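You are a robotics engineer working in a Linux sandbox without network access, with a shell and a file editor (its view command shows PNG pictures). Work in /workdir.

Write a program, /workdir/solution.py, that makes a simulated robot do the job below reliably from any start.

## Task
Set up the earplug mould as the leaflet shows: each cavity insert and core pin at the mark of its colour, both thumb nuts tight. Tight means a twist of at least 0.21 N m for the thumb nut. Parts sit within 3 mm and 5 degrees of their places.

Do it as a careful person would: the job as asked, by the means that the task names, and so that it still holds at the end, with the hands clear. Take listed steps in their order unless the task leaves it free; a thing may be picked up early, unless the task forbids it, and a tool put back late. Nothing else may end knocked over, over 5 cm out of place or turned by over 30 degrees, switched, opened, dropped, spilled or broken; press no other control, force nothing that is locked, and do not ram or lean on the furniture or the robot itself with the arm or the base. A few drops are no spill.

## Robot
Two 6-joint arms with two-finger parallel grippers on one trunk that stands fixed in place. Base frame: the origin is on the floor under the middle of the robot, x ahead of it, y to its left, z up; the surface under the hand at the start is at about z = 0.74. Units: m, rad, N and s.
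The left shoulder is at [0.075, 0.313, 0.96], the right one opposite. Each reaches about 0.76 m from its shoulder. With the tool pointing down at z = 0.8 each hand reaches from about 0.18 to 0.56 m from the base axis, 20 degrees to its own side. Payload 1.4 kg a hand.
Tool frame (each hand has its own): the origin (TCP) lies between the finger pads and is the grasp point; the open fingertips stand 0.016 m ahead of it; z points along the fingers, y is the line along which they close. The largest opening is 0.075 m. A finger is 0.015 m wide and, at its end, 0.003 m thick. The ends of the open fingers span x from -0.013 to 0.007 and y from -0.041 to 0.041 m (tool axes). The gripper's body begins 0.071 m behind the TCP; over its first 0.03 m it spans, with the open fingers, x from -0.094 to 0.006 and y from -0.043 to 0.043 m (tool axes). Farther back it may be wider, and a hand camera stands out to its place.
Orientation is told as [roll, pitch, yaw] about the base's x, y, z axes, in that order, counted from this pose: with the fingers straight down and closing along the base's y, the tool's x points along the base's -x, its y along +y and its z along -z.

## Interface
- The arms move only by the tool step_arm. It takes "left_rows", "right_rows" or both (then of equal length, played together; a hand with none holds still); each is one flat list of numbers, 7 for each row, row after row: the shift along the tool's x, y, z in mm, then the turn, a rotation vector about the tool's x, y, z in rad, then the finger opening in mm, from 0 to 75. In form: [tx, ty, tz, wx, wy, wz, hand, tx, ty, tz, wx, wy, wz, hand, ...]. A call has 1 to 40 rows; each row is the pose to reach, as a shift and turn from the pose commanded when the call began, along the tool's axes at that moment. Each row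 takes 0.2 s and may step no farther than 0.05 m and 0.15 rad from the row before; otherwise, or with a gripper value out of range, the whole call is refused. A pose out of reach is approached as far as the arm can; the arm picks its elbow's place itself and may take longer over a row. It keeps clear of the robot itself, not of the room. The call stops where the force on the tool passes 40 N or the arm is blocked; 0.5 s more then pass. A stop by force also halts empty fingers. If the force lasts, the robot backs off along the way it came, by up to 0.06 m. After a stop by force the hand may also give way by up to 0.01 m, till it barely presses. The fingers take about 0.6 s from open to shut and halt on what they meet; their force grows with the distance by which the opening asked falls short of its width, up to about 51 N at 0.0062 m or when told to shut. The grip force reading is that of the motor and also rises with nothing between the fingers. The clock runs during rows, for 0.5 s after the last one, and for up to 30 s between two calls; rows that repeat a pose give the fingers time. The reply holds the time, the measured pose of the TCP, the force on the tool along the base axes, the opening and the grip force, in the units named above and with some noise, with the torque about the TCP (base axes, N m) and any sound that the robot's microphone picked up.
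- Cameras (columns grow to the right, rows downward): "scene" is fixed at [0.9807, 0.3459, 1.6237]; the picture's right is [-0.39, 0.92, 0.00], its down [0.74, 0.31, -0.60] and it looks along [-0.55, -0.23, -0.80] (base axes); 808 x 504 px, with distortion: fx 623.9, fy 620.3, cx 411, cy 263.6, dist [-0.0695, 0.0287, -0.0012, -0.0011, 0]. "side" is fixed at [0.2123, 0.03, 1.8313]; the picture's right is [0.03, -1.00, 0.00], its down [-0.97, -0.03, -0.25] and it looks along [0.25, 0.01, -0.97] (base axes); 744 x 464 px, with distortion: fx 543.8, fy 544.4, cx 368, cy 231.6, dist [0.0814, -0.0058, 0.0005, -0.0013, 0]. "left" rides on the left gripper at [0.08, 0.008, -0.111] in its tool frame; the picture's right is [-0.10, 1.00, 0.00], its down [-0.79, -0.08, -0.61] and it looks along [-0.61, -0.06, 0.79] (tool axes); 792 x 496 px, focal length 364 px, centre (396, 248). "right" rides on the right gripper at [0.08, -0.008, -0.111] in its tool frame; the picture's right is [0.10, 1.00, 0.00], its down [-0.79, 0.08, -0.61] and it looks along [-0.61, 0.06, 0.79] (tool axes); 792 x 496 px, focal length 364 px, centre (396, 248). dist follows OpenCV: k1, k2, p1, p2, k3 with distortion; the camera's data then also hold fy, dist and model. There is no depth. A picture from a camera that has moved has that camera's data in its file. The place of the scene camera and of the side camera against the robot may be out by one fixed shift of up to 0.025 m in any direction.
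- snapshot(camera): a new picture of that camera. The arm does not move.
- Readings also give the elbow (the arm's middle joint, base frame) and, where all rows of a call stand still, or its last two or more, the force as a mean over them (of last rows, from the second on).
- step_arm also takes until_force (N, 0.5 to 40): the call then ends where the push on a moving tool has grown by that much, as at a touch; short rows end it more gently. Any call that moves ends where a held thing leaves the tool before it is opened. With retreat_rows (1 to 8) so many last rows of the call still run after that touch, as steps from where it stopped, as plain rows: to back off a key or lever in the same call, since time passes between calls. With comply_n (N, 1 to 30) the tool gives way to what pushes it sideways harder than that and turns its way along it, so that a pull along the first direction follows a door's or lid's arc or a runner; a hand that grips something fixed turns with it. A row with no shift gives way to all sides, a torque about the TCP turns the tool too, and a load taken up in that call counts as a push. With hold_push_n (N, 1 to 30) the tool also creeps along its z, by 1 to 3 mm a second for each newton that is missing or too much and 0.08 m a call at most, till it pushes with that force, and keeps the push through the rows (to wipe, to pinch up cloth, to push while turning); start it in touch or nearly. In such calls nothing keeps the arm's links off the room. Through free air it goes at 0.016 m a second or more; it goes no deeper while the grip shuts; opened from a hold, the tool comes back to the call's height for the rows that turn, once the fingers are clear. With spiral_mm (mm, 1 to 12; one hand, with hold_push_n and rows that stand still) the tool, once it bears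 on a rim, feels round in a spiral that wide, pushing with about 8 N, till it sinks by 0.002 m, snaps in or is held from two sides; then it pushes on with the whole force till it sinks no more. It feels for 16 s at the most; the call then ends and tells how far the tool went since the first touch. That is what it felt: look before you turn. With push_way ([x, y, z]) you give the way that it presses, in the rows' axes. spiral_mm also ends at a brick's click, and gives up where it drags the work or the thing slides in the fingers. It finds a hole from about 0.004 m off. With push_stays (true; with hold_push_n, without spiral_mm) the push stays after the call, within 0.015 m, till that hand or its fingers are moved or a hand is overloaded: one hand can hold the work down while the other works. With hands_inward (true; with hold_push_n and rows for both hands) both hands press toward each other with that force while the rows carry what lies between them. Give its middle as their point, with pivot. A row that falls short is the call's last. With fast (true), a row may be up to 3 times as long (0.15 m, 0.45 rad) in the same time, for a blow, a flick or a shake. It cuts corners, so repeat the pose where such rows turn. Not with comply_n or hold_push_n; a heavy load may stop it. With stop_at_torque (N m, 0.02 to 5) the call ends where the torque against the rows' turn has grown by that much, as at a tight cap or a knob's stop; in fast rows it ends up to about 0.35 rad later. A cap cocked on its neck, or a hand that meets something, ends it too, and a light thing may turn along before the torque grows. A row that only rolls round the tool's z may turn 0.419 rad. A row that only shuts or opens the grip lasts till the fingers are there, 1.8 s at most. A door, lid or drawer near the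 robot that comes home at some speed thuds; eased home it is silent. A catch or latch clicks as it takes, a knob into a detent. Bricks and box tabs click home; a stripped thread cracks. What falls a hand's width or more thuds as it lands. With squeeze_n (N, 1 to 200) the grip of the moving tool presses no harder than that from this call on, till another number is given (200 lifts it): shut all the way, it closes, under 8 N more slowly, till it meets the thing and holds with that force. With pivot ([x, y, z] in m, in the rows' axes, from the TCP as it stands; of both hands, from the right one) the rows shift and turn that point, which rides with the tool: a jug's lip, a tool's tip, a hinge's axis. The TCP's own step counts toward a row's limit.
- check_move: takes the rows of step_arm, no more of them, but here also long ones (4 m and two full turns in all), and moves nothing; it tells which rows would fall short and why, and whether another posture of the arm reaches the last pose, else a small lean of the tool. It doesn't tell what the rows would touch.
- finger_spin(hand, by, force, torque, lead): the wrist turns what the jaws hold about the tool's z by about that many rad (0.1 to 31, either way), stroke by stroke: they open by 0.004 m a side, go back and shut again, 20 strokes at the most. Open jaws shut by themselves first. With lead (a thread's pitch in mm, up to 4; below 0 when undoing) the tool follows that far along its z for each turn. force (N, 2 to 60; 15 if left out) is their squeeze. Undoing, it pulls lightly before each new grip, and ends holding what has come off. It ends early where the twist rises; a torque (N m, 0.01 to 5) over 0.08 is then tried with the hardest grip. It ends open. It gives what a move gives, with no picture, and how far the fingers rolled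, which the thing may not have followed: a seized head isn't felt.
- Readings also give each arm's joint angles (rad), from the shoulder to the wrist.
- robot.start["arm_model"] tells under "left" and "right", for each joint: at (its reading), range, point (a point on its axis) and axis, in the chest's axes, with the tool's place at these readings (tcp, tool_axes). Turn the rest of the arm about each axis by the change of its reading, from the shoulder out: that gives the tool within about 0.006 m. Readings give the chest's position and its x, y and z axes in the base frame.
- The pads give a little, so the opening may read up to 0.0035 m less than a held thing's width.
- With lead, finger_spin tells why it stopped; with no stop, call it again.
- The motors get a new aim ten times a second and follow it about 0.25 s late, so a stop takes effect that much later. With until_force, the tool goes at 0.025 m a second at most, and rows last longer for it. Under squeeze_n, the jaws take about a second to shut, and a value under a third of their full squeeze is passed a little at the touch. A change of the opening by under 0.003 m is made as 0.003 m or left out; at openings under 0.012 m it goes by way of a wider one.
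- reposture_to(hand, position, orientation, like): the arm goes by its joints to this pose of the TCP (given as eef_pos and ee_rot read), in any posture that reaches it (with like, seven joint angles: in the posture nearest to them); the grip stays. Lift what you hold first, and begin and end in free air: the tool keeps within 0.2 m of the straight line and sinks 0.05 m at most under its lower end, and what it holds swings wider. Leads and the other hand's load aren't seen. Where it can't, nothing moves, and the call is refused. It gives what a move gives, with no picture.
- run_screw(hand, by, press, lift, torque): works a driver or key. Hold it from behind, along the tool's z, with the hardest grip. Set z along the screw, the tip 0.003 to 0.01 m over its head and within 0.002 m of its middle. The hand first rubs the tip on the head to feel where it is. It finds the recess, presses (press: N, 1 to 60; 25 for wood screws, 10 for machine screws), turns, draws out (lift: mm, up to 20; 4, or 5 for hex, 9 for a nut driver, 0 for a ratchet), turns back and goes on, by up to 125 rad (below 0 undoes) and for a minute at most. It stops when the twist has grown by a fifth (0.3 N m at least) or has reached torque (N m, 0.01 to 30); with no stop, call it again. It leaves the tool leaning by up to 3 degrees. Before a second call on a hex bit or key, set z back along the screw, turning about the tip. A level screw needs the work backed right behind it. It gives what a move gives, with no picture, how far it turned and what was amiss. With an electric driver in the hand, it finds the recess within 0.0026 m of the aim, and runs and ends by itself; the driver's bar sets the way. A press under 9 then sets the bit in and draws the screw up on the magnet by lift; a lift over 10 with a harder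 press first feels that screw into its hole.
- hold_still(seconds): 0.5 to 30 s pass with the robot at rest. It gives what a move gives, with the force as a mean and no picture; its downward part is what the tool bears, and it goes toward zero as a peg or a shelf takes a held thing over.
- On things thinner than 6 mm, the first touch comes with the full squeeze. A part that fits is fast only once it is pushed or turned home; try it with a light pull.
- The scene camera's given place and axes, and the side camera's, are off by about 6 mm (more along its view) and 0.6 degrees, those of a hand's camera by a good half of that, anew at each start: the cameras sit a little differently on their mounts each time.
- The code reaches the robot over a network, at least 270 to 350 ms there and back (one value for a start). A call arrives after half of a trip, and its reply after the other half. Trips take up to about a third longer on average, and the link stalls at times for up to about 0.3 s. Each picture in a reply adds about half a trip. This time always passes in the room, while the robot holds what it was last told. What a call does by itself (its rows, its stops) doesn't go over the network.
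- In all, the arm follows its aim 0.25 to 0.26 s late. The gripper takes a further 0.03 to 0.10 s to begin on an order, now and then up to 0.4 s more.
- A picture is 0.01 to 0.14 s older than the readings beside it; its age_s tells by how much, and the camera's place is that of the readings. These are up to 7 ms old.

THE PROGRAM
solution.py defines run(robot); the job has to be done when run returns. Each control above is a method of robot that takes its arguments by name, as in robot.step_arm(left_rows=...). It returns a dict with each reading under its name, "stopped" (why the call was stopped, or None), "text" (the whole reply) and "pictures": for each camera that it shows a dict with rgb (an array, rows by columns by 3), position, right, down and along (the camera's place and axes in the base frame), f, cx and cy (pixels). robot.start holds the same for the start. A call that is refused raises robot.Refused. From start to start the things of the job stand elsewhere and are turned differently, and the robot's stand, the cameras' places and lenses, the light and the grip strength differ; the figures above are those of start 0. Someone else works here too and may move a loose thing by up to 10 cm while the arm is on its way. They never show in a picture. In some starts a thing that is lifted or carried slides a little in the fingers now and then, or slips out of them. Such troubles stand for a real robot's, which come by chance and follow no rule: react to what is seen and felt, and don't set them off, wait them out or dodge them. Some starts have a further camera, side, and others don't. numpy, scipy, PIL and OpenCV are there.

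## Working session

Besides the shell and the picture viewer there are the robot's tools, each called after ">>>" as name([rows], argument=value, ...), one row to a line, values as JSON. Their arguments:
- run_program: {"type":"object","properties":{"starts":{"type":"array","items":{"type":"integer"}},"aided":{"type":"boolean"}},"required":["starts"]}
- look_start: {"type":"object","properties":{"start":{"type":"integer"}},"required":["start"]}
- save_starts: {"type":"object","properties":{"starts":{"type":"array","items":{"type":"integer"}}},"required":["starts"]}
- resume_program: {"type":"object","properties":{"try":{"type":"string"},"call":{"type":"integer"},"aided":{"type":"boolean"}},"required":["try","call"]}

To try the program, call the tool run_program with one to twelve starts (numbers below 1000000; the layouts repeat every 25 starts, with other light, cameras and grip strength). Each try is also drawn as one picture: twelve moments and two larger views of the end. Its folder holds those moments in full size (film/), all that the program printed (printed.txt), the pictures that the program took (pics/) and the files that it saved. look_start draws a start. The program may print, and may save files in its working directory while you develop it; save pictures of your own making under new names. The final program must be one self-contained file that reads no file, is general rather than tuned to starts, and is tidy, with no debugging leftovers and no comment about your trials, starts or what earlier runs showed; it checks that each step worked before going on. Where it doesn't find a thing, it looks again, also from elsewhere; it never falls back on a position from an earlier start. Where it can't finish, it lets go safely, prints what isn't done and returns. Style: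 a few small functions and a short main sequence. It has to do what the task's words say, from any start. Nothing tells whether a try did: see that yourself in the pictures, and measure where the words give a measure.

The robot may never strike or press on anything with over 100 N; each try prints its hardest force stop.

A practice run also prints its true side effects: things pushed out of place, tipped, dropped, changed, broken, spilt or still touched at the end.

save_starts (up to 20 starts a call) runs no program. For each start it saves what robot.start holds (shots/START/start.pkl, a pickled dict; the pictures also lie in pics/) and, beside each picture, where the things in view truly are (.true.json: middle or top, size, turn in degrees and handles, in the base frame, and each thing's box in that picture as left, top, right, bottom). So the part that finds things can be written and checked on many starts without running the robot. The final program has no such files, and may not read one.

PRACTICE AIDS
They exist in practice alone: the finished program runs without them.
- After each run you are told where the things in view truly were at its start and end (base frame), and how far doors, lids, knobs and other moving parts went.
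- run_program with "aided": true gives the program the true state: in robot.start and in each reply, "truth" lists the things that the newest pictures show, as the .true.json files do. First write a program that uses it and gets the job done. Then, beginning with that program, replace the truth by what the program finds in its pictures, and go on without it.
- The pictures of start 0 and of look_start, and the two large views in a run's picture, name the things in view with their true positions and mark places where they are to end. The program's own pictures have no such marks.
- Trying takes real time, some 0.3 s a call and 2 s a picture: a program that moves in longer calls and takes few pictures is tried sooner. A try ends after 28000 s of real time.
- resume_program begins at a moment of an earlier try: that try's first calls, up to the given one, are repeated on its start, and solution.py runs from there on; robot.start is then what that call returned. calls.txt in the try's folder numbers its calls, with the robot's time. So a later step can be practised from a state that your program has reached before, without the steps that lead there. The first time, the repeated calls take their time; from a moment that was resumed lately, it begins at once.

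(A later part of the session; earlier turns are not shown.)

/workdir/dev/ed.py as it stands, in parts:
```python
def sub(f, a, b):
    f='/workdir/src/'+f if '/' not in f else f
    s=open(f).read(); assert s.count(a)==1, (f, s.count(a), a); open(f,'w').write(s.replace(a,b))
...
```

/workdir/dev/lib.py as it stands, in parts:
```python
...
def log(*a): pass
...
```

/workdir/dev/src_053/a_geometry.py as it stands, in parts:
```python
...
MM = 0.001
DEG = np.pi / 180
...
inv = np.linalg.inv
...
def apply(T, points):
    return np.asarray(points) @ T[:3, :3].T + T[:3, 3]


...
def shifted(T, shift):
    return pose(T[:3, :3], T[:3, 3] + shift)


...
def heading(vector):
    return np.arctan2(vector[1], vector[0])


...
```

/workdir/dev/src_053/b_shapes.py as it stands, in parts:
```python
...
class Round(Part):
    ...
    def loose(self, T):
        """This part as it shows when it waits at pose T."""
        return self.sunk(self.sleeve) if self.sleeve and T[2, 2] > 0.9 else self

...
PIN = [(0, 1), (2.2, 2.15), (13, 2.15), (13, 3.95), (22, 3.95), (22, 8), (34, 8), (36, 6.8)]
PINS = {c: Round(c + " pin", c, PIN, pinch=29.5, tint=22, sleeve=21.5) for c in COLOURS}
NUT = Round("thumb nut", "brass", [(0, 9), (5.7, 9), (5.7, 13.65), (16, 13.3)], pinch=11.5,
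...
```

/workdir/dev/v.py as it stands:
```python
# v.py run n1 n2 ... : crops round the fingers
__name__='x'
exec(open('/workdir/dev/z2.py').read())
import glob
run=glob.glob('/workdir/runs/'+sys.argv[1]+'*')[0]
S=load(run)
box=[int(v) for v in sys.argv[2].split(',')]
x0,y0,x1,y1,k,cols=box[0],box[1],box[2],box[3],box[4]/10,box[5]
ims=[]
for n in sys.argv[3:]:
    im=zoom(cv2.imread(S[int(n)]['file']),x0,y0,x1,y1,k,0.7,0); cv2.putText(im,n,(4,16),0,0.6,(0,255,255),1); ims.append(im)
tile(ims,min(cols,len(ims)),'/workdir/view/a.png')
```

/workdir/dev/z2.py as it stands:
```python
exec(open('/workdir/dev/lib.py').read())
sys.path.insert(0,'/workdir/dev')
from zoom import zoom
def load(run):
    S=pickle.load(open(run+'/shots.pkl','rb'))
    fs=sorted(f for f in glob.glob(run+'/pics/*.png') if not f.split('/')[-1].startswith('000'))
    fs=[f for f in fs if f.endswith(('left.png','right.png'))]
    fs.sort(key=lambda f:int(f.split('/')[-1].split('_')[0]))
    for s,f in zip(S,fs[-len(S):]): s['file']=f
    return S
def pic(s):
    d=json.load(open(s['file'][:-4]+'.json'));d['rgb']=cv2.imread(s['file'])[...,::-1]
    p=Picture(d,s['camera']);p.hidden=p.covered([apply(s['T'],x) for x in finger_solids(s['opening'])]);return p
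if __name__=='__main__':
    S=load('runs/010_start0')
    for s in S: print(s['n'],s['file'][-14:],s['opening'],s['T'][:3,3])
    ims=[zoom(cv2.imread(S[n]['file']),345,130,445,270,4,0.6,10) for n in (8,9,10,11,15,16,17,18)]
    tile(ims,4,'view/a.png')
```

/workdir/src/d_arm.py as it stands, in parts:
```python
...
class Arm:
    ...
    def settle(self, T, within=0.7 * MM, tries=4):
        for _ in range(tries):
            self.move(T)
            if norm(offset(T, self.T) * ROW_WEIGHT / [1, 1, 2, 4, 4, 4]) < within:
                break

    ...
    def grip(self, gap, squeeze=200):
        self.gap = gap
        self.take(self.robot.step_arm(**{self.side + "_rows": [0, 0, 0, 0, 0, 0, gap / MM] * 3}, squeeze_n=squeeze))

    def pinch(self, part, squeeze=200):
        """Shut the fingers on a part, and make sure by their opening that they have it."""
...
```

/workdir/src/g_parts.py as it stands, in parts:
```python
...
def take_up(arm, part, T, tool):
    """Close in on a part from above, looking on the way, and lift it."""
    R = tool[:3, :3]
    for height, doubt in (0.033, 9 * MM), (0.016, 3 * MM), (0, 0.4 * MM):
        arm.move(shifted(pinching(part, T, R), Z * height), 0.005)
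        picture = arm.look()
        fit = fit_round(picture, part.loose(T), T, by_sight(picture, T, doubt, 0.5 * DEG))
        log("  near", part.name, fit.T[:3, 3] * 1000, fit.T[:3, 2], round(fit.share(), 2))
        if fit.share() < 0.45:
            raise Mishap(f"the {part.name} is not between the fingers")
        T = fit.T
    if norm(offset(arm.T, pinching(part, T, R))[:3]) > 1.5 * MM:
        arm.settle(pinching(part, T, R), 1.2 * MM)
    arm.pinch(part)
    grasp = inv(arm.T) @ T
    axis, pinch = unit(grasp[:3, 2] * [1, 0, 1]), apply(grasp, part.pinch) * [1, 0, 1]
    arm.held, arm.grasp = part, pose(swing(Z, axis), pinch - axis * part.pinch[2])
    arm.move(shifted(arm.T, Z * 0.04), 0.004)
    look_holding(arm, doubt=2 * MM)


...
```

>>> run_program(starts=[82,83,90,92,89,97,79,91])

```text
start 82: the program ran to its end; ended at 1996 s after 1005 calls; force stops 0; side effects: none; picture: runs/054_start82/film.png
truly, at the start (base frame, m): mould bolster middle [0.462, -0.018, 0.773], turned -76.0 degrees; cavity insert middle [0.467, 0.197, 0.758], turned -88.0 degrees; core pin middle [0.587, 0.186, 0.764], turned -88.0 degrees; cavity insert middle [0.463, 0.293, 0.758], turned -88.0 degrees; core pin middle [0.542, 0.184, 0.764], turned -88.0 degrees; cavity insert middle [0.469, 0.149, 0.758], turned -88.0 degrees; core pin middle [0.584, 0.266, 0.764], turned -88.0 degrees; cavity insert middle [0.465, 0.245, 0.758], turned -88.0 degrees; core pin middle [0.539, 0.264, 0.764], turned -88.0 degrees; mould lid plate middle [0.554, -0.256, 0.761], turned -90.0 degrees; filling nozzle middle [0.454, -0.255, 0.76], turned -90.0 degrees; thumb nut middle [0.454, -0.195, 0.752], turned -90.0 degrees; thumb nut middle [0.456, -0.415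, 0.748], turned -38.0 degrees; plate tray middle [0.504, -0.255, 0.748], turned -90.0 degrees; insert tray middle [0.521, 0.223, 0.754], turned -88.0 degrees
truly, at the end (base frame, m): mould bolster middle [0.36, -0.018, 0.773], turned -32.0 degrees; cavity insert middle [0.318, 0.005, 0.768], turned -173.0 degrees; core pin middle [0.318, 0.005, 0.788], turned -115.0 degrees; cavity insert middle [0.345, -0.012, 0.768], turned -133.0 degrees; core pin middle [0.344, -0.012, 0.788], turned -103.0 degrees; cavity insert middle [0.373, -0.029, 0.768], turned -115.0 degrees; core pin middle [0.372, -0.029, 0.788], turned -175.0 degrees; cavity insert middle [0.4, -0.045, 0.768], turned -115.0 degrees; core pin middle [0.4, -0.046, 0.788], turned 173.0 degrees; mould lid plate middle [0.361, -0.015, 0.787], turned -32.0 degrees; filling nozzle middle [0.37, -0.001, 0.798], turned -23.0 degrees; thumb nut middle [0.287, 0.031, 0.8], turned -72.0 degrees; thumb nut middle [0.437, -0.061, 0.8], turned -10.0 degrees; plate tray middle [0.504, -0.255, 0.748], turned -90.0 degrees; insert tray middle [0.521, 0.223, 0.754], turned -88.0 degrees
trouble: dropped on purpose
thumb nut tight: the wrist reads 0.46 N m
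thumb nut tight: the wrist reads 0.46 N m
trouble: dropped on purpose
trouble: dropped on purpose
the mould is set up

start 83: the program ran to its end; ended at 2314 s after 1161 calls; force stops 0; side effects: none; picture: runs/054_start83/film.png
truly, at the start (base frame, m): mould bolster middle [0.505, -0.093, 0.773], turned -16.0 degrees; cavity insert middle [0.457, 0.09, 0.758], turned -83.0 degrees; core pin middle [0.578, 0.088, 0.764], turned -83.0 degrees; cavity insert middle [0.446, 0.186, 0.758], turned -83.0 degrees; core pin middle [0.533, 0.083, 0.764], turned -83.0 degrees; cavity insert middle [0.463, 0.042, 0.758], turned -83.0 degrees; core pin middle [0.569, 0.167, 0.764], turned -83.0 degrees; cavity insert middle [0.452, 0.138, 0.758], turned -83.0 degrees; core pin middle [0.524, 0.162, 0.764], turned -83.0 degrees; mould lid plate middle [0.533, -0.355, 0.761], turned -91.0 degrees; filling nozzle middle [0.433, -0.354, 0.76], turned -91.0 degrees; thumb nut middle [0.433, -0.294, 0.752], turned -91.0 degrees; thumb nut middle [0.482, -0.516, 0.748], turned -114.0 degrees; plate tray middle [0.483, -0.354, 0.748], turned -91.0 degrees; insert tray middle [0.509, 0.12, 0.754], turned -83.0 degrees
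truly, at the end (base frame, m): mould bolster middle [0.326, -0.111, 0.773], turned 78.0 degrees; cavity insert middle [0.319, -0.159, 0.768], turned -145.0 degrees; core pin middle [0.319, -0.159, 0.788], turned 168.0 degrees; cavity insert middle [0.325, -0.127, 0.768], turned 153.0 degrees; core pin middle [0.326, -0.128, 0.788], turned -138.0 degrees; cavity insert middle [0.332, -0.096, 0.768], turned -128.0 degrees; core pin middle [0.331, -0.096, 0.788], turned -155.0 degrees; cavity insert middle [0.338, -0.065, 0.768], turned -165.0 degrees; core pin middle [0.322, 0.323, 0.748], turned 0.0 degrees; mould lid plate middle [0.323, -0.111, 0.787], turned 78.0 degrees; filling nozzle middle [0.433, -0.354, 0.76], turned -91.0 degrees; thumb nut middle [0.305, -0.197, 0.8], turned -103.0 degrees; thumb nut middle [0.34, -0.025, 0.8], turned -100.0 degrees; plate tray middle [0.483, -0.354, 0.748], turned -91.0 degrees; insert tray middle [0.275, -0.073, 0.802], turned -180.0 degrees
trouble: dropped on purpose
thumb nut tight: the wrist reads 0.47 N m
thumb nut tight: the wrist reads 0.48 N m
trouble: dropped on purpose
trouble: the mould is not to be seen
trouble: the mould is not to be seen
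trouble: the purple pin is not to be seen within reach
trouble: the left arm stopped in row 17 (left hand): the arm was blocked (forearm on something outside); the commanded pose is now the measured one
trouble: the left arm stopped in row 24 (left hand): the arm was blocked (forearm on something outside); the commanded pose is now the measured one
trouble: the left arm stopped in row 21 (left hand): the arm was blocked (forearm on something outside); the commanded pose is now the measured one
not done: purple pin, nozzle

start 90: the program ran to its end; ended at 2207 s after 1067 calls; force stops 0; side effects: none; picture: runs/054_start90/film.png
truly, at the start (base frame, m): mould bolster middle [0.545, 0.064, 0.773], turned 32.0 degrees; cavity insert middle [0.445, 0.251, 0.758], turned -89.0 degrees; core pin middle [0.566, 0.237, 0.764], turned -89.0 degrees; cavity insert middle [0.443, 0.347, 0.758], turned -89.0 degrees; core pin middle [0.521, 0.236, 0.764], turned -89.0 degrees; cavity insert middle [0.447, 0.203, 0.758], turned -89.0 degrees; core pin middle [0.564, 0.317, 0.764], turned -89.0 degrees; cavity insert middle [0.444, 0.299, 0.758], turned -89.0 degrees; core pin middle [0.519, 0.316, 0.764], turned -89.0 degrees; mould lid plate middle [0.57, -0.215, 0.761], turned -90.0 degrees; filling nozzle middle [0.47, -0.215, 0.76], turned -90.0 degrees; thumb nut middle [0.47, -0.155, 0.752], turned -90.0 degrees; thumb nut middle [0.475, -0.294, 0.752], turned 29.0 degrees; plate tray middle [0.52, -0.215, 0.748], turned -90.0 degrees; insert tray middle [0.5, 0.276, 0.754], turned -89.0 degrees
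truly, at the end (base frame, m): mould bolster middle [0.327, -0.042, 0.773], turned 84.0 degrees; cavity insert middle [0.324, -0.09, 0.768], turned -112.0 degrees; core pin middle [0.324, -0.09, 0.788], turned 142.0 degrees; cavity insert middle [0.327, -0.058, 0.768], turned 140.0 degrees; core pin middle [0.328, -0.058, 0.788], turned 147.0 degrees; cavity insert middle [0.331, -0.026, 0.768], turned 164.0 degrees; core pin middle [0.331, -0.027, 0.788], turned 74.0 degrees; cavity insert middle [0.333, 0.006, 0.768], turned 173.0 degrees; core pin middle [0.334, 0.005, 0.788], turned -169.0 degrees; mould lid plate middle [0.323, -0.042, 0.787], turned 84.0 degrees; filling nozzle middle [0.306, -0.04, 0.798], turned -116.0 degrees; thumb nut middle [0.331, 0.046, 0.8], turned -101.0 degrees; thumb nut middle [0.314, -0.129, 0.8], turned 19.0 degrees; insert tray middle [0.5, 0.276, 0.754], turned -89.0 degrees; plate tray middle [0.52, -0.215, 0.748], turned -90.0 degrees
trouble: dropped on purpose
thumb nut tight: the wrist reads 0.47 N m
thumb nut tight: the wrist reads 0.51 N m
trouble: dropped on purpose
trouble: dropped on purpose
the mould is set up

start 92: the program ran to its end; ended at 2207 s after 1059 calls; force stops 0; side effects: none; picture: runs/054_start92/film.png
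truly, at the start (base frame, m): mould bolster middle [0.525, 0.044, 0.773], turned 144.0 degrees; cavity insert middle [0.465, 0.261, 0.758], turned -90.0 degrees; core pin middle [0.585, 0.245, 0.764], turned -90.0 degrees; cavity insert middle [0.465, 0.357, 0.758], turned -90.0 degrees; core pin middle [0.54, 0.245, 0.764], turned -90.0 degrees; cavity insert middle [0.465, 0.213, 0.758], turned -90.0 degrees; core pin middle [0.585, 0.325, 0.764], turned -90.0 degrees; cavity insert middle [0.465, 0.309, 0.758], turned -90.0 degrees; core pin middle [0.54, 0.325, 0.764], turned -90.0 degrees; mould lid plate middle [0.52, -0.185, 0.761], turned -86.0 degrees; filling nozzle middle [0.42, -0.191, 0.76], turned -86.0 degrees; thumb nut middle [0.416, -0.131, 0.752], turned -86.0 degrees; thumb nut middle [0.424, -0.311, 0.75], turned 70.0 degrees; plate tray middle [0.47, -0.188, 0.748], turned -87.0 degrees; insert tray middle [0.52, 0.285, 0.754], turned -90.0 degrees
truly, at the end (base frame, m): mould bolster middle [0.302, -0.052, 0.773], turned 93.0 degrees; cavity insert middle [0.307, -0.1, 0.768], turned -54.0 degrees; core pin middle [0.307, -0.1, 0.788], turned -121.0 degrees; cavity insert middle [0.305, -0.068, 0.768], turned 164.0 degrees; core pin middle [0.305, -0.068, 0.788], turned 120.0 degrees; cavity insert middle [0.303, -0.036, 0.768], turned -174.0 degrees; core pin middle [0.304, -0.036, 0.788], turned -125.0 degrees; cavity insert middle [0.302, -0.004, 0.768], turned -174.0 degrees; core pin middle [0.302, -0.004, 0.788], turned 123.0 degrees; mould lid plate middle [0.298, -0.052, 0.787], turned 93.0 degrees; filling nozzle middle [0.281, -0.053, 0.798], turned 28.0 degrees; thumb nut middle [0.302, -0.14, 0.8], turned -90.0 degrees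; thumb nut middle [0.294, 0.036, 0.8], turned 120.0 degrees; plate tray middle [0.477, -0.227, 0.748], turned -72.0 degrees; insert tray middle [0.52, 0.285, 0.754], turned -90.0 degrees
trouble: dropped on purpose
thumb nut tight: the wrist reads 0.50 N m
thumb nut tight: the wrist reads 0.47 N m
trouble: dropped on purpose
trouble: dropped on purpose
the mould is set up

start 89: the program ran to its end; ended at 893 s after 425 calls; force stops 0; side effects: none; picture: runs/054_start89/film.png
truly, at the start (base frame, m): mould bolster middle [0.556, 0.039, 0.773], turned 168.0 degrees; cavity insert middle [0.449, 0.288, 0.758], turned -90.0 degrees; core pin middle [0.569, 0.272, 0.764], turned -90.0 degrees; cavity insert middle [0.45, 0.384, 0.758], turned -90.0 degrees; core pin middle [0.524, 0.272, 0.764], turned -90.0 degrees; cavity insert middle [0.449, 0.24, 0.758], turned -90.0 degrees; core pin middle [0.57, 0.352, 0.764], turned -90.0 degrees; cavity insert middle [0.45, 0.336, 0.758], turned -90.0 degrees; core pin middle [0.525, 0.352, 0.764], turned -90.0 degrees; mould lid plate middle [0.567, -0.151, 0.761], turned -89.0 degrees; filling nozzle middle [0.467, -0.153, 0.76], turned -89.0 degrees; thumb nut middle [0.465, -0.093, 0.752], turned -89.0 degrees; thumb nut middle [0.383, -0.296, 0.748], turned -172.0 degrees; plate tray middle [0.517, -0.152, 0.748], turned -89.0 degrees; insert tray middle [0.504, 0.312, 0.754], turned -90.0 degrees
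truly, at the end (base frame, m): mould bolster middle [0.31, -0.062, 0.773], turned 104.0 degrees; cavity insert middle [0.324, -0.108, 0.768], turned -126.0 degrees; core pin middle [0.569, 0.272, 0.764], turned -90.0 degrees; cavity insert middle [0.317, -0.077, 0.768], turned -158.0 degrees; core pin middle [0.524, 0.272, 0.764], turned -90.0 degrees; cavity insert middle [0.309, -0.046, 0.768], turned -172.0 degrees; core pin middle [0.57, 0.352, 0.764], turned -90.0 degrees; cavity insert middle [0.301, -0.016, 0.768], turned 174.0 degrees; core pin middle [0.525, 0.352, 0.764], turned -90.0 degrees; mould lid plate middle [0.219, -0.059, 0.745], turned 89.0 degrees; filling nozzle middle [0.467, -0.153, 0.76], turned -89.0 degrees; thumb nut middle [0.465, -0.093, 0.752], turned -89.0 degrees; thumb nut middle [0.383, -0.296, 0.748], turned -172.0 degrees; insert tray middle [0.504, 0.312, 0.754], turned -90.0 degrees; plate tray middle [0.517, -0.152, 0.748], turned -89.0 degrees
trouble: the left arm stopped in row 8 (left hand): the held thing left the tool; the commanded pose is now the measured one
trouble: dropped on purpose
trouble: the right arm stopped in row 19 (right hand): the arm was blocked (arm near the robot's body); the commanded pose is now the measured one
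trouble: the right arm fell short
trouble: the right arm fell short
trouble: the right arm fell short
trouble: the right arm fell short
not done: lid, first thumb nut, second thumb nut, green pin, blue pin, red pin, purple pin, nozzle

start 97: the program ran to its end; ended at 2776 s after 1306 calls; force stops 0; side effects: none; picture: runs/054_start97/film.png
truly, at the start (base frame, m): mould bolster middle [0.534, 0.092, 0.773], turned 98.0 degrees; cavity insert middle [0.465, 0.311, 0.758], turned -90.0 degrees; core pin middle [0.585, 0.295, 0.764], turned -90.0 degrees; cavity insert middle [0.465, 0.407, 0.758], turned -90.0 degrees; core pin middle [0.54, 0.295, 0.764], turned -90.0 degrees; cavity insert middle [0.465, 0.263, 0.758], turned -90.0 degrees; core pin middle [0.585, 0.375, 0.764], turned -90.0 degrees; cavity insert middle [0.465, 0.359, 0.758], turned -90.0 degrees; core pin middle [0.54, 0.375, 0.764], turned -90.0 degrees; mould lid plate middle [0.551, -0.155, 0.761], turned -85.0 degrees; filling nozzle middle [0.451, -0.163, 0.76], turned -85.0 degrees; thumb nut middle [0.446, -0.104, 0.752], turned -85.0 degrees; thumb nut middle [0.475, -0.237, 0.752], turned -43.0 degrees; insert tray middle [0.52, 0.335, 0.754], turned -90.0 degrees; plate tray middle [0.501, -0.159, 0.748], turned -85.0 degrees; leaflet middle [0.754, 0.182, 0.873], turned -89.0 degrees
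truly, at the end (base frame, m): mould bolster middle [0.331, -0.062, 0.773], turned 105.0 degrees; cavity insert middle [0.345, -0.109, 0.768], turned -159.0 degrees; core pin middle [0.346, -0.108, 0.788], turned 155.0 degrees; cavity insert middle [0.337, -0.077, 0.768], turned 171.0 degrees; core pin middle [0.337, -0.078, 0.788], turned 179.0 degrees; cavity insert middle [0.329, -0.046, 0.768], turned -174.0 degrees; core pin middle [0.329, -0.046, 0.788], turned 175.0 degrees; cavity insert middle [0.321, -0.015, 0.768], turned 161.0 degrees; core pin middle [0.321, -0.016, 0.788], turned 169.0 degrees; mould lid plate middle [0.327, -0.063, 0.787], turned 105.0 degrees; filling nozzle middle [0.18, -0.078, 0.749], turned -82.0 degrees; thumb nut middle [0.305, 0.022, 0.8], turned -81.0 degrees; thumb nut middle [0.349, -0.148, 0.8], turned -46.0 degrees; insert tray middle [0.52, 0.335, 0.754], turned -90.0 degrees; plate tray middle [0.501, -0.159, 0.748], turned -85.0 degrees
trouble: dropped on purpose
thumb nut tight: the wrist reads 0.47 N m
thumb nut tight: the wrist reads 0.50 N m
trouble: dropped on purpose
trouble: dropped on purpose
trouble: the nozzle is not down in its place
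trouble: the nozzle is not to be seen within reach
trouble: the nozzle is not to be seen within reach
trouble: the nozzle is not to be seen within reach
trouble: the nozzle is not to be seen within reach
not done: nozzle

start 79: the program ran to its end; ended at 2122 s after 1049 calls; force stops 0; side effects: none; picture: runs/054_start79/film.png
truly, at the start (base frame, m): mould bolster middle [0.548, 0.047, 0.773], turned -97.0 degrees; cavity insert middle [0.465, 0.261, 0.758], turned -90.0 degrees; core pin middle [0.585, 0.245, 0.764], turned -90.0 degrees; cavity insert middle [0.465, 0.357, 0.758], turned -90.0 degrees; core pin middle [0.54, 0.245, 0.764], turned -90.0 degrees; cavity insert middle [0.465, 0.213, 0.758], turned -90.0 degrees; core pin middle [0.585, 0.325, 0.764], turned -90.0 degrees; cavity insert middle [0.465, 0.309, 0.758], turned -90.0 degrees; core pin middle [0.54, 0.325, 0.764], turned -90.0 degrees; mould lid plate middle [0.57, -0.215, 0.761], turned -90.0 degrees; filling nozzle middle [0.47, -0.215, 0.76], turned -90.0 degrees; thumb nut middle [0.47, -0.155, 0.752], turned -90.0 degrees; thumb nut middle [0.489, -0.336, 0.75], turned -119.0 degrees; insert tray middle [0.52, 0.285, 0.754], turned -90.0 degrees; plate tray middle [0.52, -0.215, 0.748], turned -90.0 degrees
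truly, at the end (base frame, m): mould bolster middle [0.315, -0.06, 0.773], turned -95.0 degrees; cavity insert middle [0.318, -0.012, 0.768], turned -159.0 degrees; core pin middle [0.318, -0.013, 0.788], turned 165.0 degrees; cavity insert middle [0.315, -0.044, 0.768], turned 156.0 degrees; core pin middle [0.315, -0.045, 0.788], turned -126.0 degrees; cavity insert middle [0.312, -0.076, 0.768], turned 156.0 degrees; core pin middle [0.311, -0.076, 0.788], turned -125.0 degrees; cavity insert middle [0.309, -0.108, 0.768], turned -161.0 degrees; core pin middle [0.309, -0.108, 0.788], turned 138.0 degrees; mould lid plate middle [0.319, -0.061, 0.787], turned -95.0 degrees; filling nozzle middle [0.337, -0.062, 0.798], turned -70.0 degrees; thumb nut middle [0.328, 0.027, 0.8], turned -110.0 degrees; thumb nut middle [0.311, -0.148, 0.8], turned -105.0 degrees; insert tray middle [0.52, 0.285, 0.754], turned -90.0 degrees; plate tray middle [0.52, -0.215, 0.748], turned -90.0 degrees
trouble: dropped on purpose
thumb nut tight: the wrist reads 0.45 N m
thumb nut tight: the wrist reads 0.46 N m
trouble: dropped on purpose
trouble: dropped on purpose
the mould is set up

start 91: the program ran to its end; ended at 2147 s after 1095 calls; force stops 0; side effects: none; picture: runs/054_start91/film.png
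truly, at the start (base frame, m): mould bolster middle [0.547, 0.083, 0.773], turned -60.0 degrees; cavity insert middle [0.449, 0.312, 0.758], turned -93.0 degrees; core pin middle [0.567, 0.289, 0.764], turned -93.0 degrees; cavity insert middle [0.454, 0.407, 0.758], turned -93.0 degrees; core pin middle [0.523, 0.291, 0.764], turned -93.0 degrees; cavity insert middle [0.446, 0.264, 0.758], turned -93.0 degrees; core pin middle [0.572, 0.369, 0.764], turned -93.0 degrees; cavity insert middle [0.451, 0.359, 0.758], turned -93.0 degrees; core pin middle [0.527, 0.371, 0.764], turned -93.0 degrees; mould lid plate middle [0.57, -0.165, 0.761], turned -90.0 degrees; filling nozzle middle [0.47, -0.165, 0.76], turned -90.0 degrees; thumb nut middle [0.47, -0.105, 0.752], turned -90.0 degrees; thumb nut middle [0.451, -0.322, 0.748], turned -14.0 degrees; insert tray middle [0.505, 0.332, 0.754], turned -93.0 degrees; plate tray middle [0.52, -0.165, 0.748], turned -90.0 degrees
truly, at the end (base frame, m): mould bolster middle [0.298, -0.052, 0.773], turned -90.0 degrees; cavity insert middle [0.296, -0.004, 0.768], turned -129.0 degrees; core pin middle [0.297, -0.004, 0.788], turned 134.0 degrees; cavity insert middle [0.297, -0.037, 0.768], turned 175.0 degrees; core pin middle [0.297, -0.036, 0.788], turned -178.0 degrees; cavity insert middle [0.296, -0.069, 0.768], turned 164.0 degrees; core pin middle [0.297, -0.068, 0.788], turned -104.0 degrees; cavity insert middle [0.296, -0.101, 0.768], turned -148.0 degrees; core pin middle [0.296, -0.101, 0.788], turned -162.0 degrees; mould lid plate middle [0.303, -0.052, 0.787], turned -90.0 degrees; filling nozzle middle [0.32, -0.052, 0.798], turned 20.0 degrees; thumb nut middle [0.302, -0.14, 0.8], turned -106.0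 degrees; thumb nut middle [0.303, 0.036, 0.8], turned -12.0 degrees; insert tray middle [0.505, 0.332, 0.754], turned -93.0 degrees; plate tray middle [0.52, -0.165, 0.748], turned -90.0 degrees
trouble: the left arm fell short
trouble: dropped on purpose
thumb nut tight: the wrist reads 0.54 N m
thumb nut tight: the wrist reads 0.52 N m
trouble: dropped on purpose
trouble: dropped on purpose
the mould is set up
```

```bash
cd /workdir; awk '/STEP fit_part red pin/,0' runs/054_start83/log.txt | grep -v "track\|blob.*False" | cut -c1-170 | head -90
```

```text
[185] STEP fit_part red pin call 844
[187]    blob 340 0.87 [554.71 172.02 745.71   0.     0.     1.  ]
[187]   plan red pin [554.71 172.02 745.71] [0. 0. 1.] clear 8.6 turn 0 slant 25 [ 0.41 -0.11 -0.91]
[188]    blob 1420 0.92 [555.74 169.73 742.63   0.     0.     1.  ]
[188]    blob 168 0.0 [684.18 -86.97 749.81   0.78   0.61   0.14]
[189]   near red pin [555.71 169.71 743.12] [ 0. -0.  1.] 0.82
[190]   near red pin [555.76 169.56 742.67] [ 0. -0.  1.] 0.88
[191]   near red pin [555.59 169.49 742.48] [ 0.01 -0.    1.  ] 0.94
[191]   gripped 0.016
[192]    held [ 1.28 -0.16 -2.47  0.03 -0.16 -0.01] 0.85
[192]   place clear -0.00031412992092938463 turn -40.04789609738528 view 129 slant 25.095479529042088
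[192] DROP red pin [540.91 173.5  811.16]
[192] TROUBLE dropped on purpose
[192] STOP lost its load 0.0 [0.55 0.17 0.82] []
[193]    learn 12 1.3 [-0.16 -0.17 -0.25 -0.35  0.44 -0.01] [ 0.01  6.01  1.54 75.65 19.81 30.99]
[194]    learn 13 1.1 [ 0.86  0.09 -0.21 -1.44 -0.65 -0.41] [ 0.02  6.05  1.81 75.08 19.92 30.99]
[195]  seated [0.76 0.87]
[197]    blob 356 0.88 [544.36 177.37 747.7    0.     0.     1.  ]
[197]    blob 78 0.0 [675.06 -63.1  746.03   0.71   0.47   0.53]
[197]   plan red pin [544.36 177.37 747.7 ] [0. 0. 1.] clear 8.3 turn 50 slant 25 [ 0.34  0.25 -0.91]
[198]    blob 1522 1.0 [544.6  173.94 744.25   0.     0.     1.  ]
[199]   near red pin [543.84 173.04 745.14] [0. 0. 1.] 0.9
[200]   near red pin [544.53 173.31 743.81] [0. 0. 1.] 0.86
[201]   near red pin [544.34 173.34 743.41] [0.01 0.   1.  ] 0.92
[201]   gripped 0.0146
[202]    held [-1.2   0.02  2.1  -0.1   0.26  0.05] 0.93
[202]   place clear 0.003335509778368051 turn 30.08604378601825 view 199 slant 25.927788181637524
[203]    held [-0.1  -0.02  0.07 -0.11 -0.05  0.05] 0.97
[203]    learn 14 0.8 [ 1.91  0.49 -0.27  1.75  0.69  1.32] [ 0.05  1.19  8.85 71.52 21.1  39.7 ]
[204]    held [-0.07  0.01  0.14 -0.11  0.07  0.05] 0.86
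[204]   at [ 0.74 -2.83 41.59]
[205]    held [-0.07 -0.01  0.13 -0.07 -0.01  0.04] 0.97
[205]   at [ 0.54 -1.31  6.38]
[206]    held [-0.    0.08  0.09 -0.05  0.03  0.02] 0.93
[206]   at [0.9  2.16 1.11]
[206]    trim 5 [0.17 0.09 0.02]
[207]    held [ 0.05 -0.03 -0.02 -0.08 -0.02  0.04] 0.9
[207]   at [ 0.51  0.12 -5.2 ]
[207]   touch -5.202517264626564
[207]    seek [ 0.51  0.12 -5.2 ] 1.5
[207]    down -1.4025389282637315 -1.025751227767144
[208]    held [ 0.01 -0.   -0.    0.01 -0.01 -0.  ] 1.0
[208]   at [-0.46 -1.3  -1.11]
[209]  seated [-0.79  1.92]
[209] STEP fit_part purple pin call 913
[210]    blob 248 0.0 [318.26 -90.3  746.44   0.88  -0.17   0.44]
[211]    blob 396 1.08 [502.88 170.72 740.38   0.     0.     1.  ]
[211]   plan purple pin [502.88 170.72 740.38] [0. 0. 1.] clear 72.2 turn 0 slant 25 [ 0.41 -0.12 -0.91]
[212]    blob 1436 0.98 [500.77 168.56 742.85   0.     0.     1.  ]
[213]   near purple pin [499.72 168.47 742.94] [-0. -0.  1.] 0.88
[214]   near purple pin [500.03 168.23 743.07] [-0. -0.  1.] 0.9
[215]   near purple pin [499.85 168.23 742.98] [-0. -0.  1.] 0.94
[215]   gripped 0.0157
[216]    held [ 0.88 -0.13 -0.93  0.    0.04 -0.  ] 0.94
[216]   place clear 0.00042934201921374093 turn -50.20185755043781 view 78 slant 25.13868041950977
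[217]    held [ 0.07 -0.03  0.14  0.03  0.27 -0.01] 0.94
[218]    loose 0.69 0.82
[218]    loose 0.69 0.96
[218]    held [-1.75  0.11 -0.71  0.06 -6.32 -0.02] 0.96
[219]    held [ 0.08 -0.1   0.14 -0.05  0.04  0.02] 0.81
[220]    held [-0.14  0.18  0.04  0.   -0.19 -0.  ] 1.0
[221]    held [-0.11 -0.16  0.17 -0.03 -0.02  0.01] 0.79
[229] TROUBLE the mould is not to be seen
[229]   place clear -0.00032673264843186 turn -50.15168123437007 view 80 slant 18.931439266839277
[230]    held [ 0.06  0.02  0.18 -0.04  0.03  0.01] 0.93
[231]    held [-0.37  0.09 -0.01 -0.02 -0.23  0.01] 0.81
[232]    held [-0.08 -0.06  0.1  -0.01  0.01  0.  ] 0.89
[233]    held [ 0.04  0.07  0.24 -0.03 -0.11  0.01] 0.93
[234]    held [-0.16 -0.16  0.07  0.07 -0.2  -0.02] 0.89
[242] TROUBLE the mould is not to be seen
[243]    held [-0.25 -0.    0.15 -0.   -0.15  0.  ] 0.93
[243]   put down [300.  330.  778.9] [ 0.    0.32 -0.95] [ 0. -0.  1.]
[255]    blob 204 0.9 [295.08 424.49 749.69   0.22  -0.98   0.  ]
[260] TROUBLE the purple pin is not to be seen within reach
[263]  seated [13.36  0.71]
[268]    blob 484 0.87 [275.16 429.99 748.83   0.27  -0.96  -0.02]
[268]   plan purple pin [275.16 429.99 748.83] [ 0.27 -0.96 -0.02] clear 6.2 turn -106 slant 56 [-0.16  0.55 -0.82]
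[269]    blob 810 1.05 [271.64 427.21 751.29   0.25  -0.97  -0.05]
[270]   near purple pin [271.81 426.76 750.46] [ 0.25 -0.97 -0.05] 0.98
[271]   near purple pin [271.12 426.52 750.48] [ 0.25 -0.97 -0.05] 0.9
[272]   near purple pin [271.4  426.93 750.46] [ 0.25 -0.97 -0.05] 1.0
[272]   gripped 0.0146
[273]    held [ 0.32 -0.15 -0.33  0.01 -0.03 -0.02] 0.9
[274]    held [-0.05 -0.    0.15 -0.01  0.08  0.02] 1.0
[274]   put down [300.   330.   777.14] [ 0.    0.71 -0.71] [0.   0.22 0.98]
[275]    blob 739 0.85 [298.57 386.97 776.89  -0.     0.    -1.  ]
[275]   plan purple pin [298.57 386.97 776.89] [-0.  0. -1.] clear 6.1 turn -70 slant 145 [-0.37  0.44 -0.82]
[276]    blob 643 0.99 [298.61 385.83 778.23  -0.    -0.    -1.  ]
[277]   near purple pin [298.06 385.11 778.66] [-0. -0. -1.] 0.94
[278]   near purple pin [298.59 385.03 781.19] [-0. -0. -1.] 0.9
```

```bash
cd /workdir; python3 dev/v.py 054_start83 0,0,792,496,4,4 191 192 197 199 201 202 203 208 210 211 212 217
```

```text
(no output)
```

View /workdir/view/a.png

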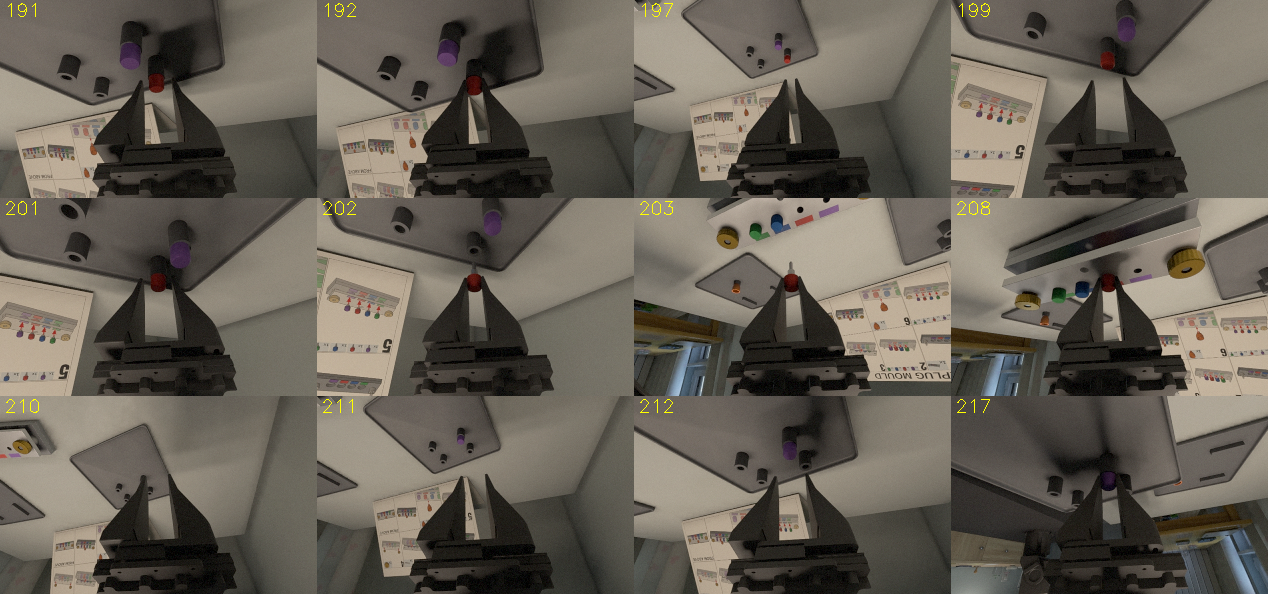

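```bash
cd /workdir; cat > dev/pinch.py <<'E'
exec(open('/workdir/dev/lib.py').read())
import re,collections
rows=collections.defaultdict(list)
tips=np.array([(-5,0,16),(4,0,16)])*MM
for run in sorted(sum((glob.glob(f'runs/{p}*') for p in sys.argv[1:]),[])):
    S=pickle.load(open(run+'/shots.pkl','rb')); L=open(run+'/log.txt').read().split('\n'); name=None
    for l in L:
        m=re.search(r'near ([a-z ]+) \[(.*?)\] \[(.*?)\]',l)
        if m: name=m.group(1); up=float(m.group(3).split()[2]); z=float(m.group(2).split()[2])
        m=re.match(r'\[(\d+)\]   gripped (\S+)',l)
        if m and name and name!='lid':
            k=int(m.group(1))
            if up>.95 and k+2<len(S) and S[k+2]['held']==name:
                g=S[k+2]['grasp']; g0=S[k+1]['grasp']
                rows[name.split()[-1]].append((float(m.group(2))*1000,apply(inv(g),tips)[:,2].min()*1000,apply(inv(g0),tips)[:,2].min()*1000,run[5:],name))
            name=None
for k,v in rows.items():
    a=np.array([x[:3] for x in v]); print(k,len(v),'opening',np.percentile(a[:,0],[0,5,50,95,100]),'tip height',np.percentile(a[:,1],[0,5,50,95,100]),'planned',np.percentile(a[:,2],[0,5,50,95,100]))
for x in sorted(rows['pin'],key=lambda x:x[1])[:14]: print(np.round(x[:3],1),x[3:])
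print(sorted((round(x[0],1) for x in rows['pin']))[-14:])
E
python3 dev/pinch.py 045 046 048 053 054; python3 dev/v.py 054_start83 330,130,470,270,30,3 191 192 215 216 201 202
```

```text
insert 148 opening [22.2   22.235 22.55  22.8   23.   ] tip height [12.402 14.948 16.55  17.742 19.468] planned [14.099 15.046 16.304 17.255 18.276]
nut 71 opening [26.  26.2 26.5 26.9 27. ] tip height [4.849 5.448 7.786 9.314 9.792] planned [5.352 5.96  7.373 8.512 9.618]
pin 143 opening [14.1 14.3 14.4 14.6 15.7] tip height [21.849 23.271 24.626 25.857 26.792] planned [22.801 23.131 24.288 25.416 26.618]
nozzle 36 opening [18.2 18.2 18.5 18.9 19. ] tip height [15.068 15.248 16.547 17.82  17.902] planned [15.072 15.483 16.811 17.672 17.827]
[14.6 21.8 22.8] ('053_start70', 'red pin')
[14.4 22.8 23.5] ('053_start62', 'green pin')
[15.7 22.9 23.3] ('054_start83', 'purple pin')
[14.6 23.  22.9] ('048_start48', 'red pin')
[14.6 23.2 23.4] ('048_start48', 'green pin')
[14.6 23.2 22.9] ('048_start47', 'blue pin')
[14.4 23.2 23.1] ('045_start41', 'green pin')
[14.7 23.3 24.3] ('054_start82', 'red pin')
[14.3 23.4 23.1] ('053_start65', 'purple pin')
[14.3 23.4 23.6] ('053_start65', 'blue pin')
[14.6 23.5 23. ] ('048_start55', 'green pin')
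[14.6 23.5 23.5] ('045_start39', 'green pin')
[14.6 23.6 22.9] ('053_start68', 'blue pin')
[14.5 23.6 23.8] ('046_start44', 'green pin')
[14.6, 14.6, 14.6, 14.6, 14.6, 14.6, 14.6, 14.6, 14.6, 14.7, 14.7, 14.7, 14.8, 15.7]
```

View /workdir/view/a.png

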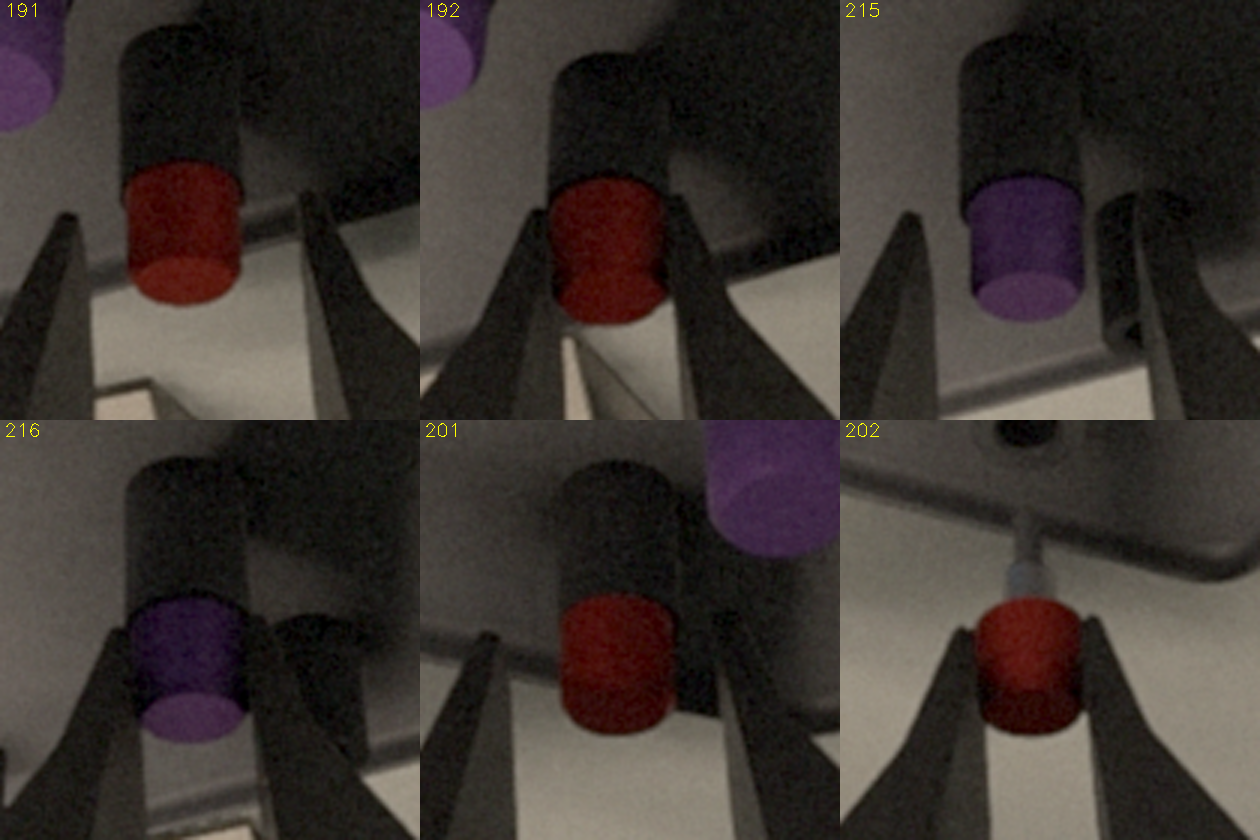

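```bash
cd /workdir; python3 - <<'E'
exec(open('dev/ed.py').read())
sub('b_shapes.py','pinch=29.5','pinch=30.5')
sub('g_parts.py','''    arm.pinch(part)
    grasp = inv(arm.T) @ T
''','''    arm.pinch(part)
    if part.loose(T) is not part and arm.opening > part.width - 0.9 * MM:  # the fingertips have caught its holder too
        arm.grip(part.width + 0.008)
        arm.settle(shifted(arm.T, Z * 2.5 * MM))
        arm.pinch(part)
    grasp = inv(arm.T) @ T
''')
E
grep -n "lane\|DROP\|TROUBLE\| lid \[" runs/054_start92/log.txt | cut -c1-130; python3 - <<'E'
exec(open('/workdir/dev/lib.py').read())
S=pickle.load(open('runs/054_start92/shots.pkl','rb'))
for n in range(16,31):
    T=S[n]['mould'][0]; print(n,S[n]['side'][0],(T[:2,3]*1000).round(),round(heading(T[:3,0])/DEG),end=' | ')
E
awk '/STEP fit_part nozzle/,0' runs/054_start97/log.txt | grep -v "track\|blob.*False" | cut -c1-150 | head -64
```

```text
15:[17] lane 0.04199889648955696
210:[83] lid [ 521.7  -217.6   763.14] -71.76383567538349 [0.01 0.01 1.  ] [0. 0. 0.]
211:[84]   near lid [ 521.1  -215.42  762.39] [0.01 0.01 1.  ] 1.0
212:[85]   near lid [ 521.46 -215.13  762.21] [0.01 0.   1.  ] 1.0
216:[87] DROP lid [ 436.96 -125.21  869.53]
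217:[87] TROUBLE dropped on purpose
225:[92] lid [ 439.   -126.46  756.65] -29.535433632279897 [-0.02  0.13  0.99] [0. 0. 0.]
226:[93]   near lid [ 437.53 -122.54  758.14] [-0.03  0.12  0.99] 1.0
227:[94]   near lid [ 438.07 -122.29  758.3 ] [-0.03  0.12  0.99] 0.99
709:[188] DROP red pin [570.85 332.03 810.66]
710:[188] TROUBLE dropped on purpose
809:[224] DROP nozzle [292.27 -33.78 891.3 ]
810:[224] TROUBLE dropped on purpose
16 l [521.  48.] 144 | 17 l [521.  48.] 144 | 18 r [521.  48.] 144 | 19 l [524.  42.] 144 | 20 l [522.  51.] 145 | 21 r [374.  72.] 165 | 22 l [385.  75.] 167 | 23 l [382.  78.] 168 | 24 r [381.  95.] 157 | 25 l [388.  92.] 157 | 26 l [383.  95.] 157 | 27 r [308.  39.] 108 | 28 r [325.  41.] 102 | 29 r [306. -48.] 88 | 30 l [300. -51.] 93 | [232] STEP fit_part nozzle call 1003
[233]    blob 454 0.88 [ 442.28 -166.5   739.89    0.26    0.01    0.97]
[233]   plan nozzle [ 442.28 -166.5   739.89] [0.26 0.01 0.97] clear 37.5 turn -2 slant 24 [ 0.14  0.13 -0.98]
[234]    blob 1490 1.02 [ 445.68 -163.28  742.03    0.      0.      1.  ]
[234]   plan nozzle [ 445.68 -163.28  742.03] [0. 0. 1.] clear 0.5 turn 0 slant 40 [ 0.61  0.21 -0.77]
[235]    blob 1888 0.88 [ 447.03 -162.43  742.04    0.      0.      1.  ]
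[236]   near nozzle [ 447.2  -161.81  742.24] [0.01 0.   1.  ] 0.87
[237]   near nozzle [ 447.53 -161.6   742.43] [0.02 0.01 1.  ] 0.88
[238]   near nozzle [ 447.25 -161.47  742.01] [0.02 0.01 1.  ] 0.94
[238]   gripped 0.0183
[239]    held [-0.43  0.16 -0.03  0.03  0.19 -0.03] 0.96
[239]   place clear 0.0026648830443944203 turn 30.42447084944955 view 118 slant 41.61922241509398
[240]    held [ 0.02  0.05  0.1   0.06  0.14 -0.06] 0.87
[240] DROP nozzle [320.35 -65.16 901.88]
[240] TROUBLE dropped on purpose
[240] STOP lost its load 0.0 [ 0.32 -0.07  0.9 ] []
[241]    learn 19 1.4 [ 0.75  0.42 -0.81 -0.14  0.13  0.83] [-0.08 -3.01  8.97 19.89  7.56  7.43]
[242]    learn 20 1.2 [-0.31 -0.11 -0.25  0.04  0.54  0.31] [-0.08 -2.51  9.94 18.92  7.48  7.53]
[243]  seated [9.26 0.8 ]
[244]    blob 1048 0.69 [315.44 -68.73 790.31   0.15  -0.17   0.97]
[246]    blob 1245 0.8 [311.65 -75.74 789.01   0.52   0.61   0.6 ]
[246]   plan nozzle [311.65 -75.74 789.01] [0.52 0.61 0.6 ] clear -4.3 turn 6 slant 97 [ 0.3   0.64 -0.71]
[247]    blob 2799 1.03 [309.93 -72.2  793.21   0.51   0.58   0.64]
[248]   near nozzle [309.95 -72.08 794.13] [0.51 0.57 0.64] 0.96
[249]   near nozzle [309.3  -73.06 793.74] [0.51 0.57 0.64] 0.93
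[250]   near nozzle [308.45 -72.91 793.07] [0.54 0.56 0.63] 0.81
[250]   gripped 0.018
[251]    loose 0.31 0.44
[251]    loose 0.31 0.79
[251]    held [ 3.57  1.   -5.97  0.17  9.66  0.56] 0.79
[252]    held [0.06 0.12 0.07 0.1  0.06 0.38] 0.84
[252]   put down [ 300.   -390.    766.73] [ 0.   -0.71 -0.71] [-0.02 -0.87  0.49]
[253]    blob 3423 0.96 [ 292.56 -368.52  745.83   -0.02   -0.94    0.33]
[253]   plan nozzle [ 292.56 -368.52  745.83] [-0.02 -0.94  0.33] clear 7.0 turn -74 slant 46 [ 0.03  0.42 -0.91]
[254]    blob 1578 1.04 [ 287.29 -370.27  738.48   -0.02   -0.94    0.34]
[255]   near nozzle [ 287.12 -370.99  739.34] [-0.02 -0.94  0.34] 0.97
[256]   near nozzle [ 287.08 -370.43  739.14] [-0.02 -0.94  0.34] 0.91
[257]   near nozzle [ 287.14 -370.19  739.32] [-0.02 -0.94  0.34] 0.95
[257]   gripped 0.0183
[258]    held [-0.19  0.15 -0.38 -0.05 -0.67  0.05] 1.0
[258]   place clear 0.002652981316381026 turn 90.08990762008125 view 262 slant 44.41462280990082
[259]    held [ 0.19 -0.16  0.22  0.03  0.44 -0.03] 0.86
[260]    held [-0.22  0.18 -0.2  -0.04  0.37  0.04] 0.96
[260]    learn 21 1.2 [ 0.28 -0.04  0.35  0.22 -0.43 -0.31] [-0.09 -3.05 10.63 18.14  7.48  7.63]
[261]    held [ 0.25 -0.13  0.17  0.05 -0.09 -0.05] 0.87
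[261]   at [-3.37  0.8  28.62]
[262]    held [-0.11  0.23  0.14  0.13 -0.05 -0.13] 0.89
[262]   at [-0.95  0.82  6.11]
[263]    held [-0.06 -0.08  0.07  0.16 -0.05 -0.16] 0.79
[263]   at [ 0.11 -3.11  3.79]
[263]    trim 9 [0.03 0.35 0.  ]
[264]    held [ 0.08  0.    0.   -0.01  0.04  0.01] 0.79
[264]   at [-0.63  1.71 -3.91]
[264]   touch -3.9107106533086062
[264]    seek [-0.63  1.71 -3.91] 1.5
[264]    seek [-0.21 -0.04 -4.72] 1.7
[264]    down 4.1581906219276314 3.6078665326982184
[264]    down 3.6078665326982184 3.3133516084608416
[265]    held [ 0.07  0.02 -0.1   0.02  0.13 -0.02] 0.8
[265]   at [1.26 1.58 3.33]
[266]  seated [10.36  0.21]
[266] TROUBLE the nozzle is not down in its place
[267]    learn 22 1.3 [ 0.15  0.11  0.51  0.01 -0.1   0.07] [-0.09 -3.63 10.97 17.9   7.53  7.57]
[268]    learn 23 1.1 [-0.62 -0.22  0.13 -0.26  0.44  0.3 ] [-0.09 -3.08 10.88 17.67  7.42  7.52]
```

```bash
cd /workdir; python3 dev/v.py 054_start97 250,60,550,280,14,3 258 263 264 265 266 267; sed -n '/ 10[0-9][0-9]/p' runs/054_start97/calls.txt | head -0; awk '/STEP fit_lid/,0' runs/054_start89/log.txt | grep -v "track\|blob.*False\|learn" | cut -c1-150 | head -24
```

```text
[77] STEP fit_lid lid call 238
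[80] lid [ 583.78 -147.81  764.95] -88.17941116296241 [-0.    0.01  1.  ] [ 2.99 10.   -0.26]
[81]   near lid [ 586.1  -146.43  762.91] [-0.    0.01  1.  ] 1.0
[82]   near lid [ 586.48 -145.91  762.76] [-0.  0.  1.] 1.0
[82]   gripped 0.0561
[83]    held [-0.85 -1.43  0.29 -0.06  0.02  0.12] 0.92
[84]    held [-0.08 -0.01  0.13 -0.08  0.01  0.03] 0.86
[85]    loose 0.63 0.67
[85]    loose 0.63 0.65
[85]    held [ 0.01 -0.01  0.07  0.02  0.02  0.07] 0.63
[85] DROP lid [236.46 -54.73 847.76]
[85] TROUBLE dropped on purpose
[85] STOP lost its load 0.0 [ 0.24 -0.05  0.85] []
[88]  seated [1.67 0.2 ]
[95] collar 0.0204
[95]   tow [5.6  0.08 0.  ] [-3.06 -0.34 -0.  ] -0.28526995265765187
[95]   tow [ 5.35 -0.04  0.  ] [-1.91 -0.88 -0.  ] -0.36174899796326265
[101] lid [237.81 -60.47 748.06] 89.82388384830014 [0. 0. 1.] [0. 0. 0.]
[101] STOP stopped in row 19 (right hand): the arm was blocked (arm near the robot's body); the commanded pose is now the measured one 0.0749 [ 0.23 -
[101] TROUBLE the right arm stopped in row 19 (right hand): the arm was blocked (arm near the robot's body); the commanded pose is now the measured on
[104]  seated [-0.29  0.43]
[110] lid [236.96 -59.77 748.27] 89.91721809345185 [0.01 0.   1.  ] [0. 0. 0.]
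[110] STOP fell short 0.075 [ 0.23 -0.06  0.82] ["right hand out of reach, approached as far as the arm canrow 18 (row 18: the arm would meet the robo
[110] TROUBLE the right arm fell short
```

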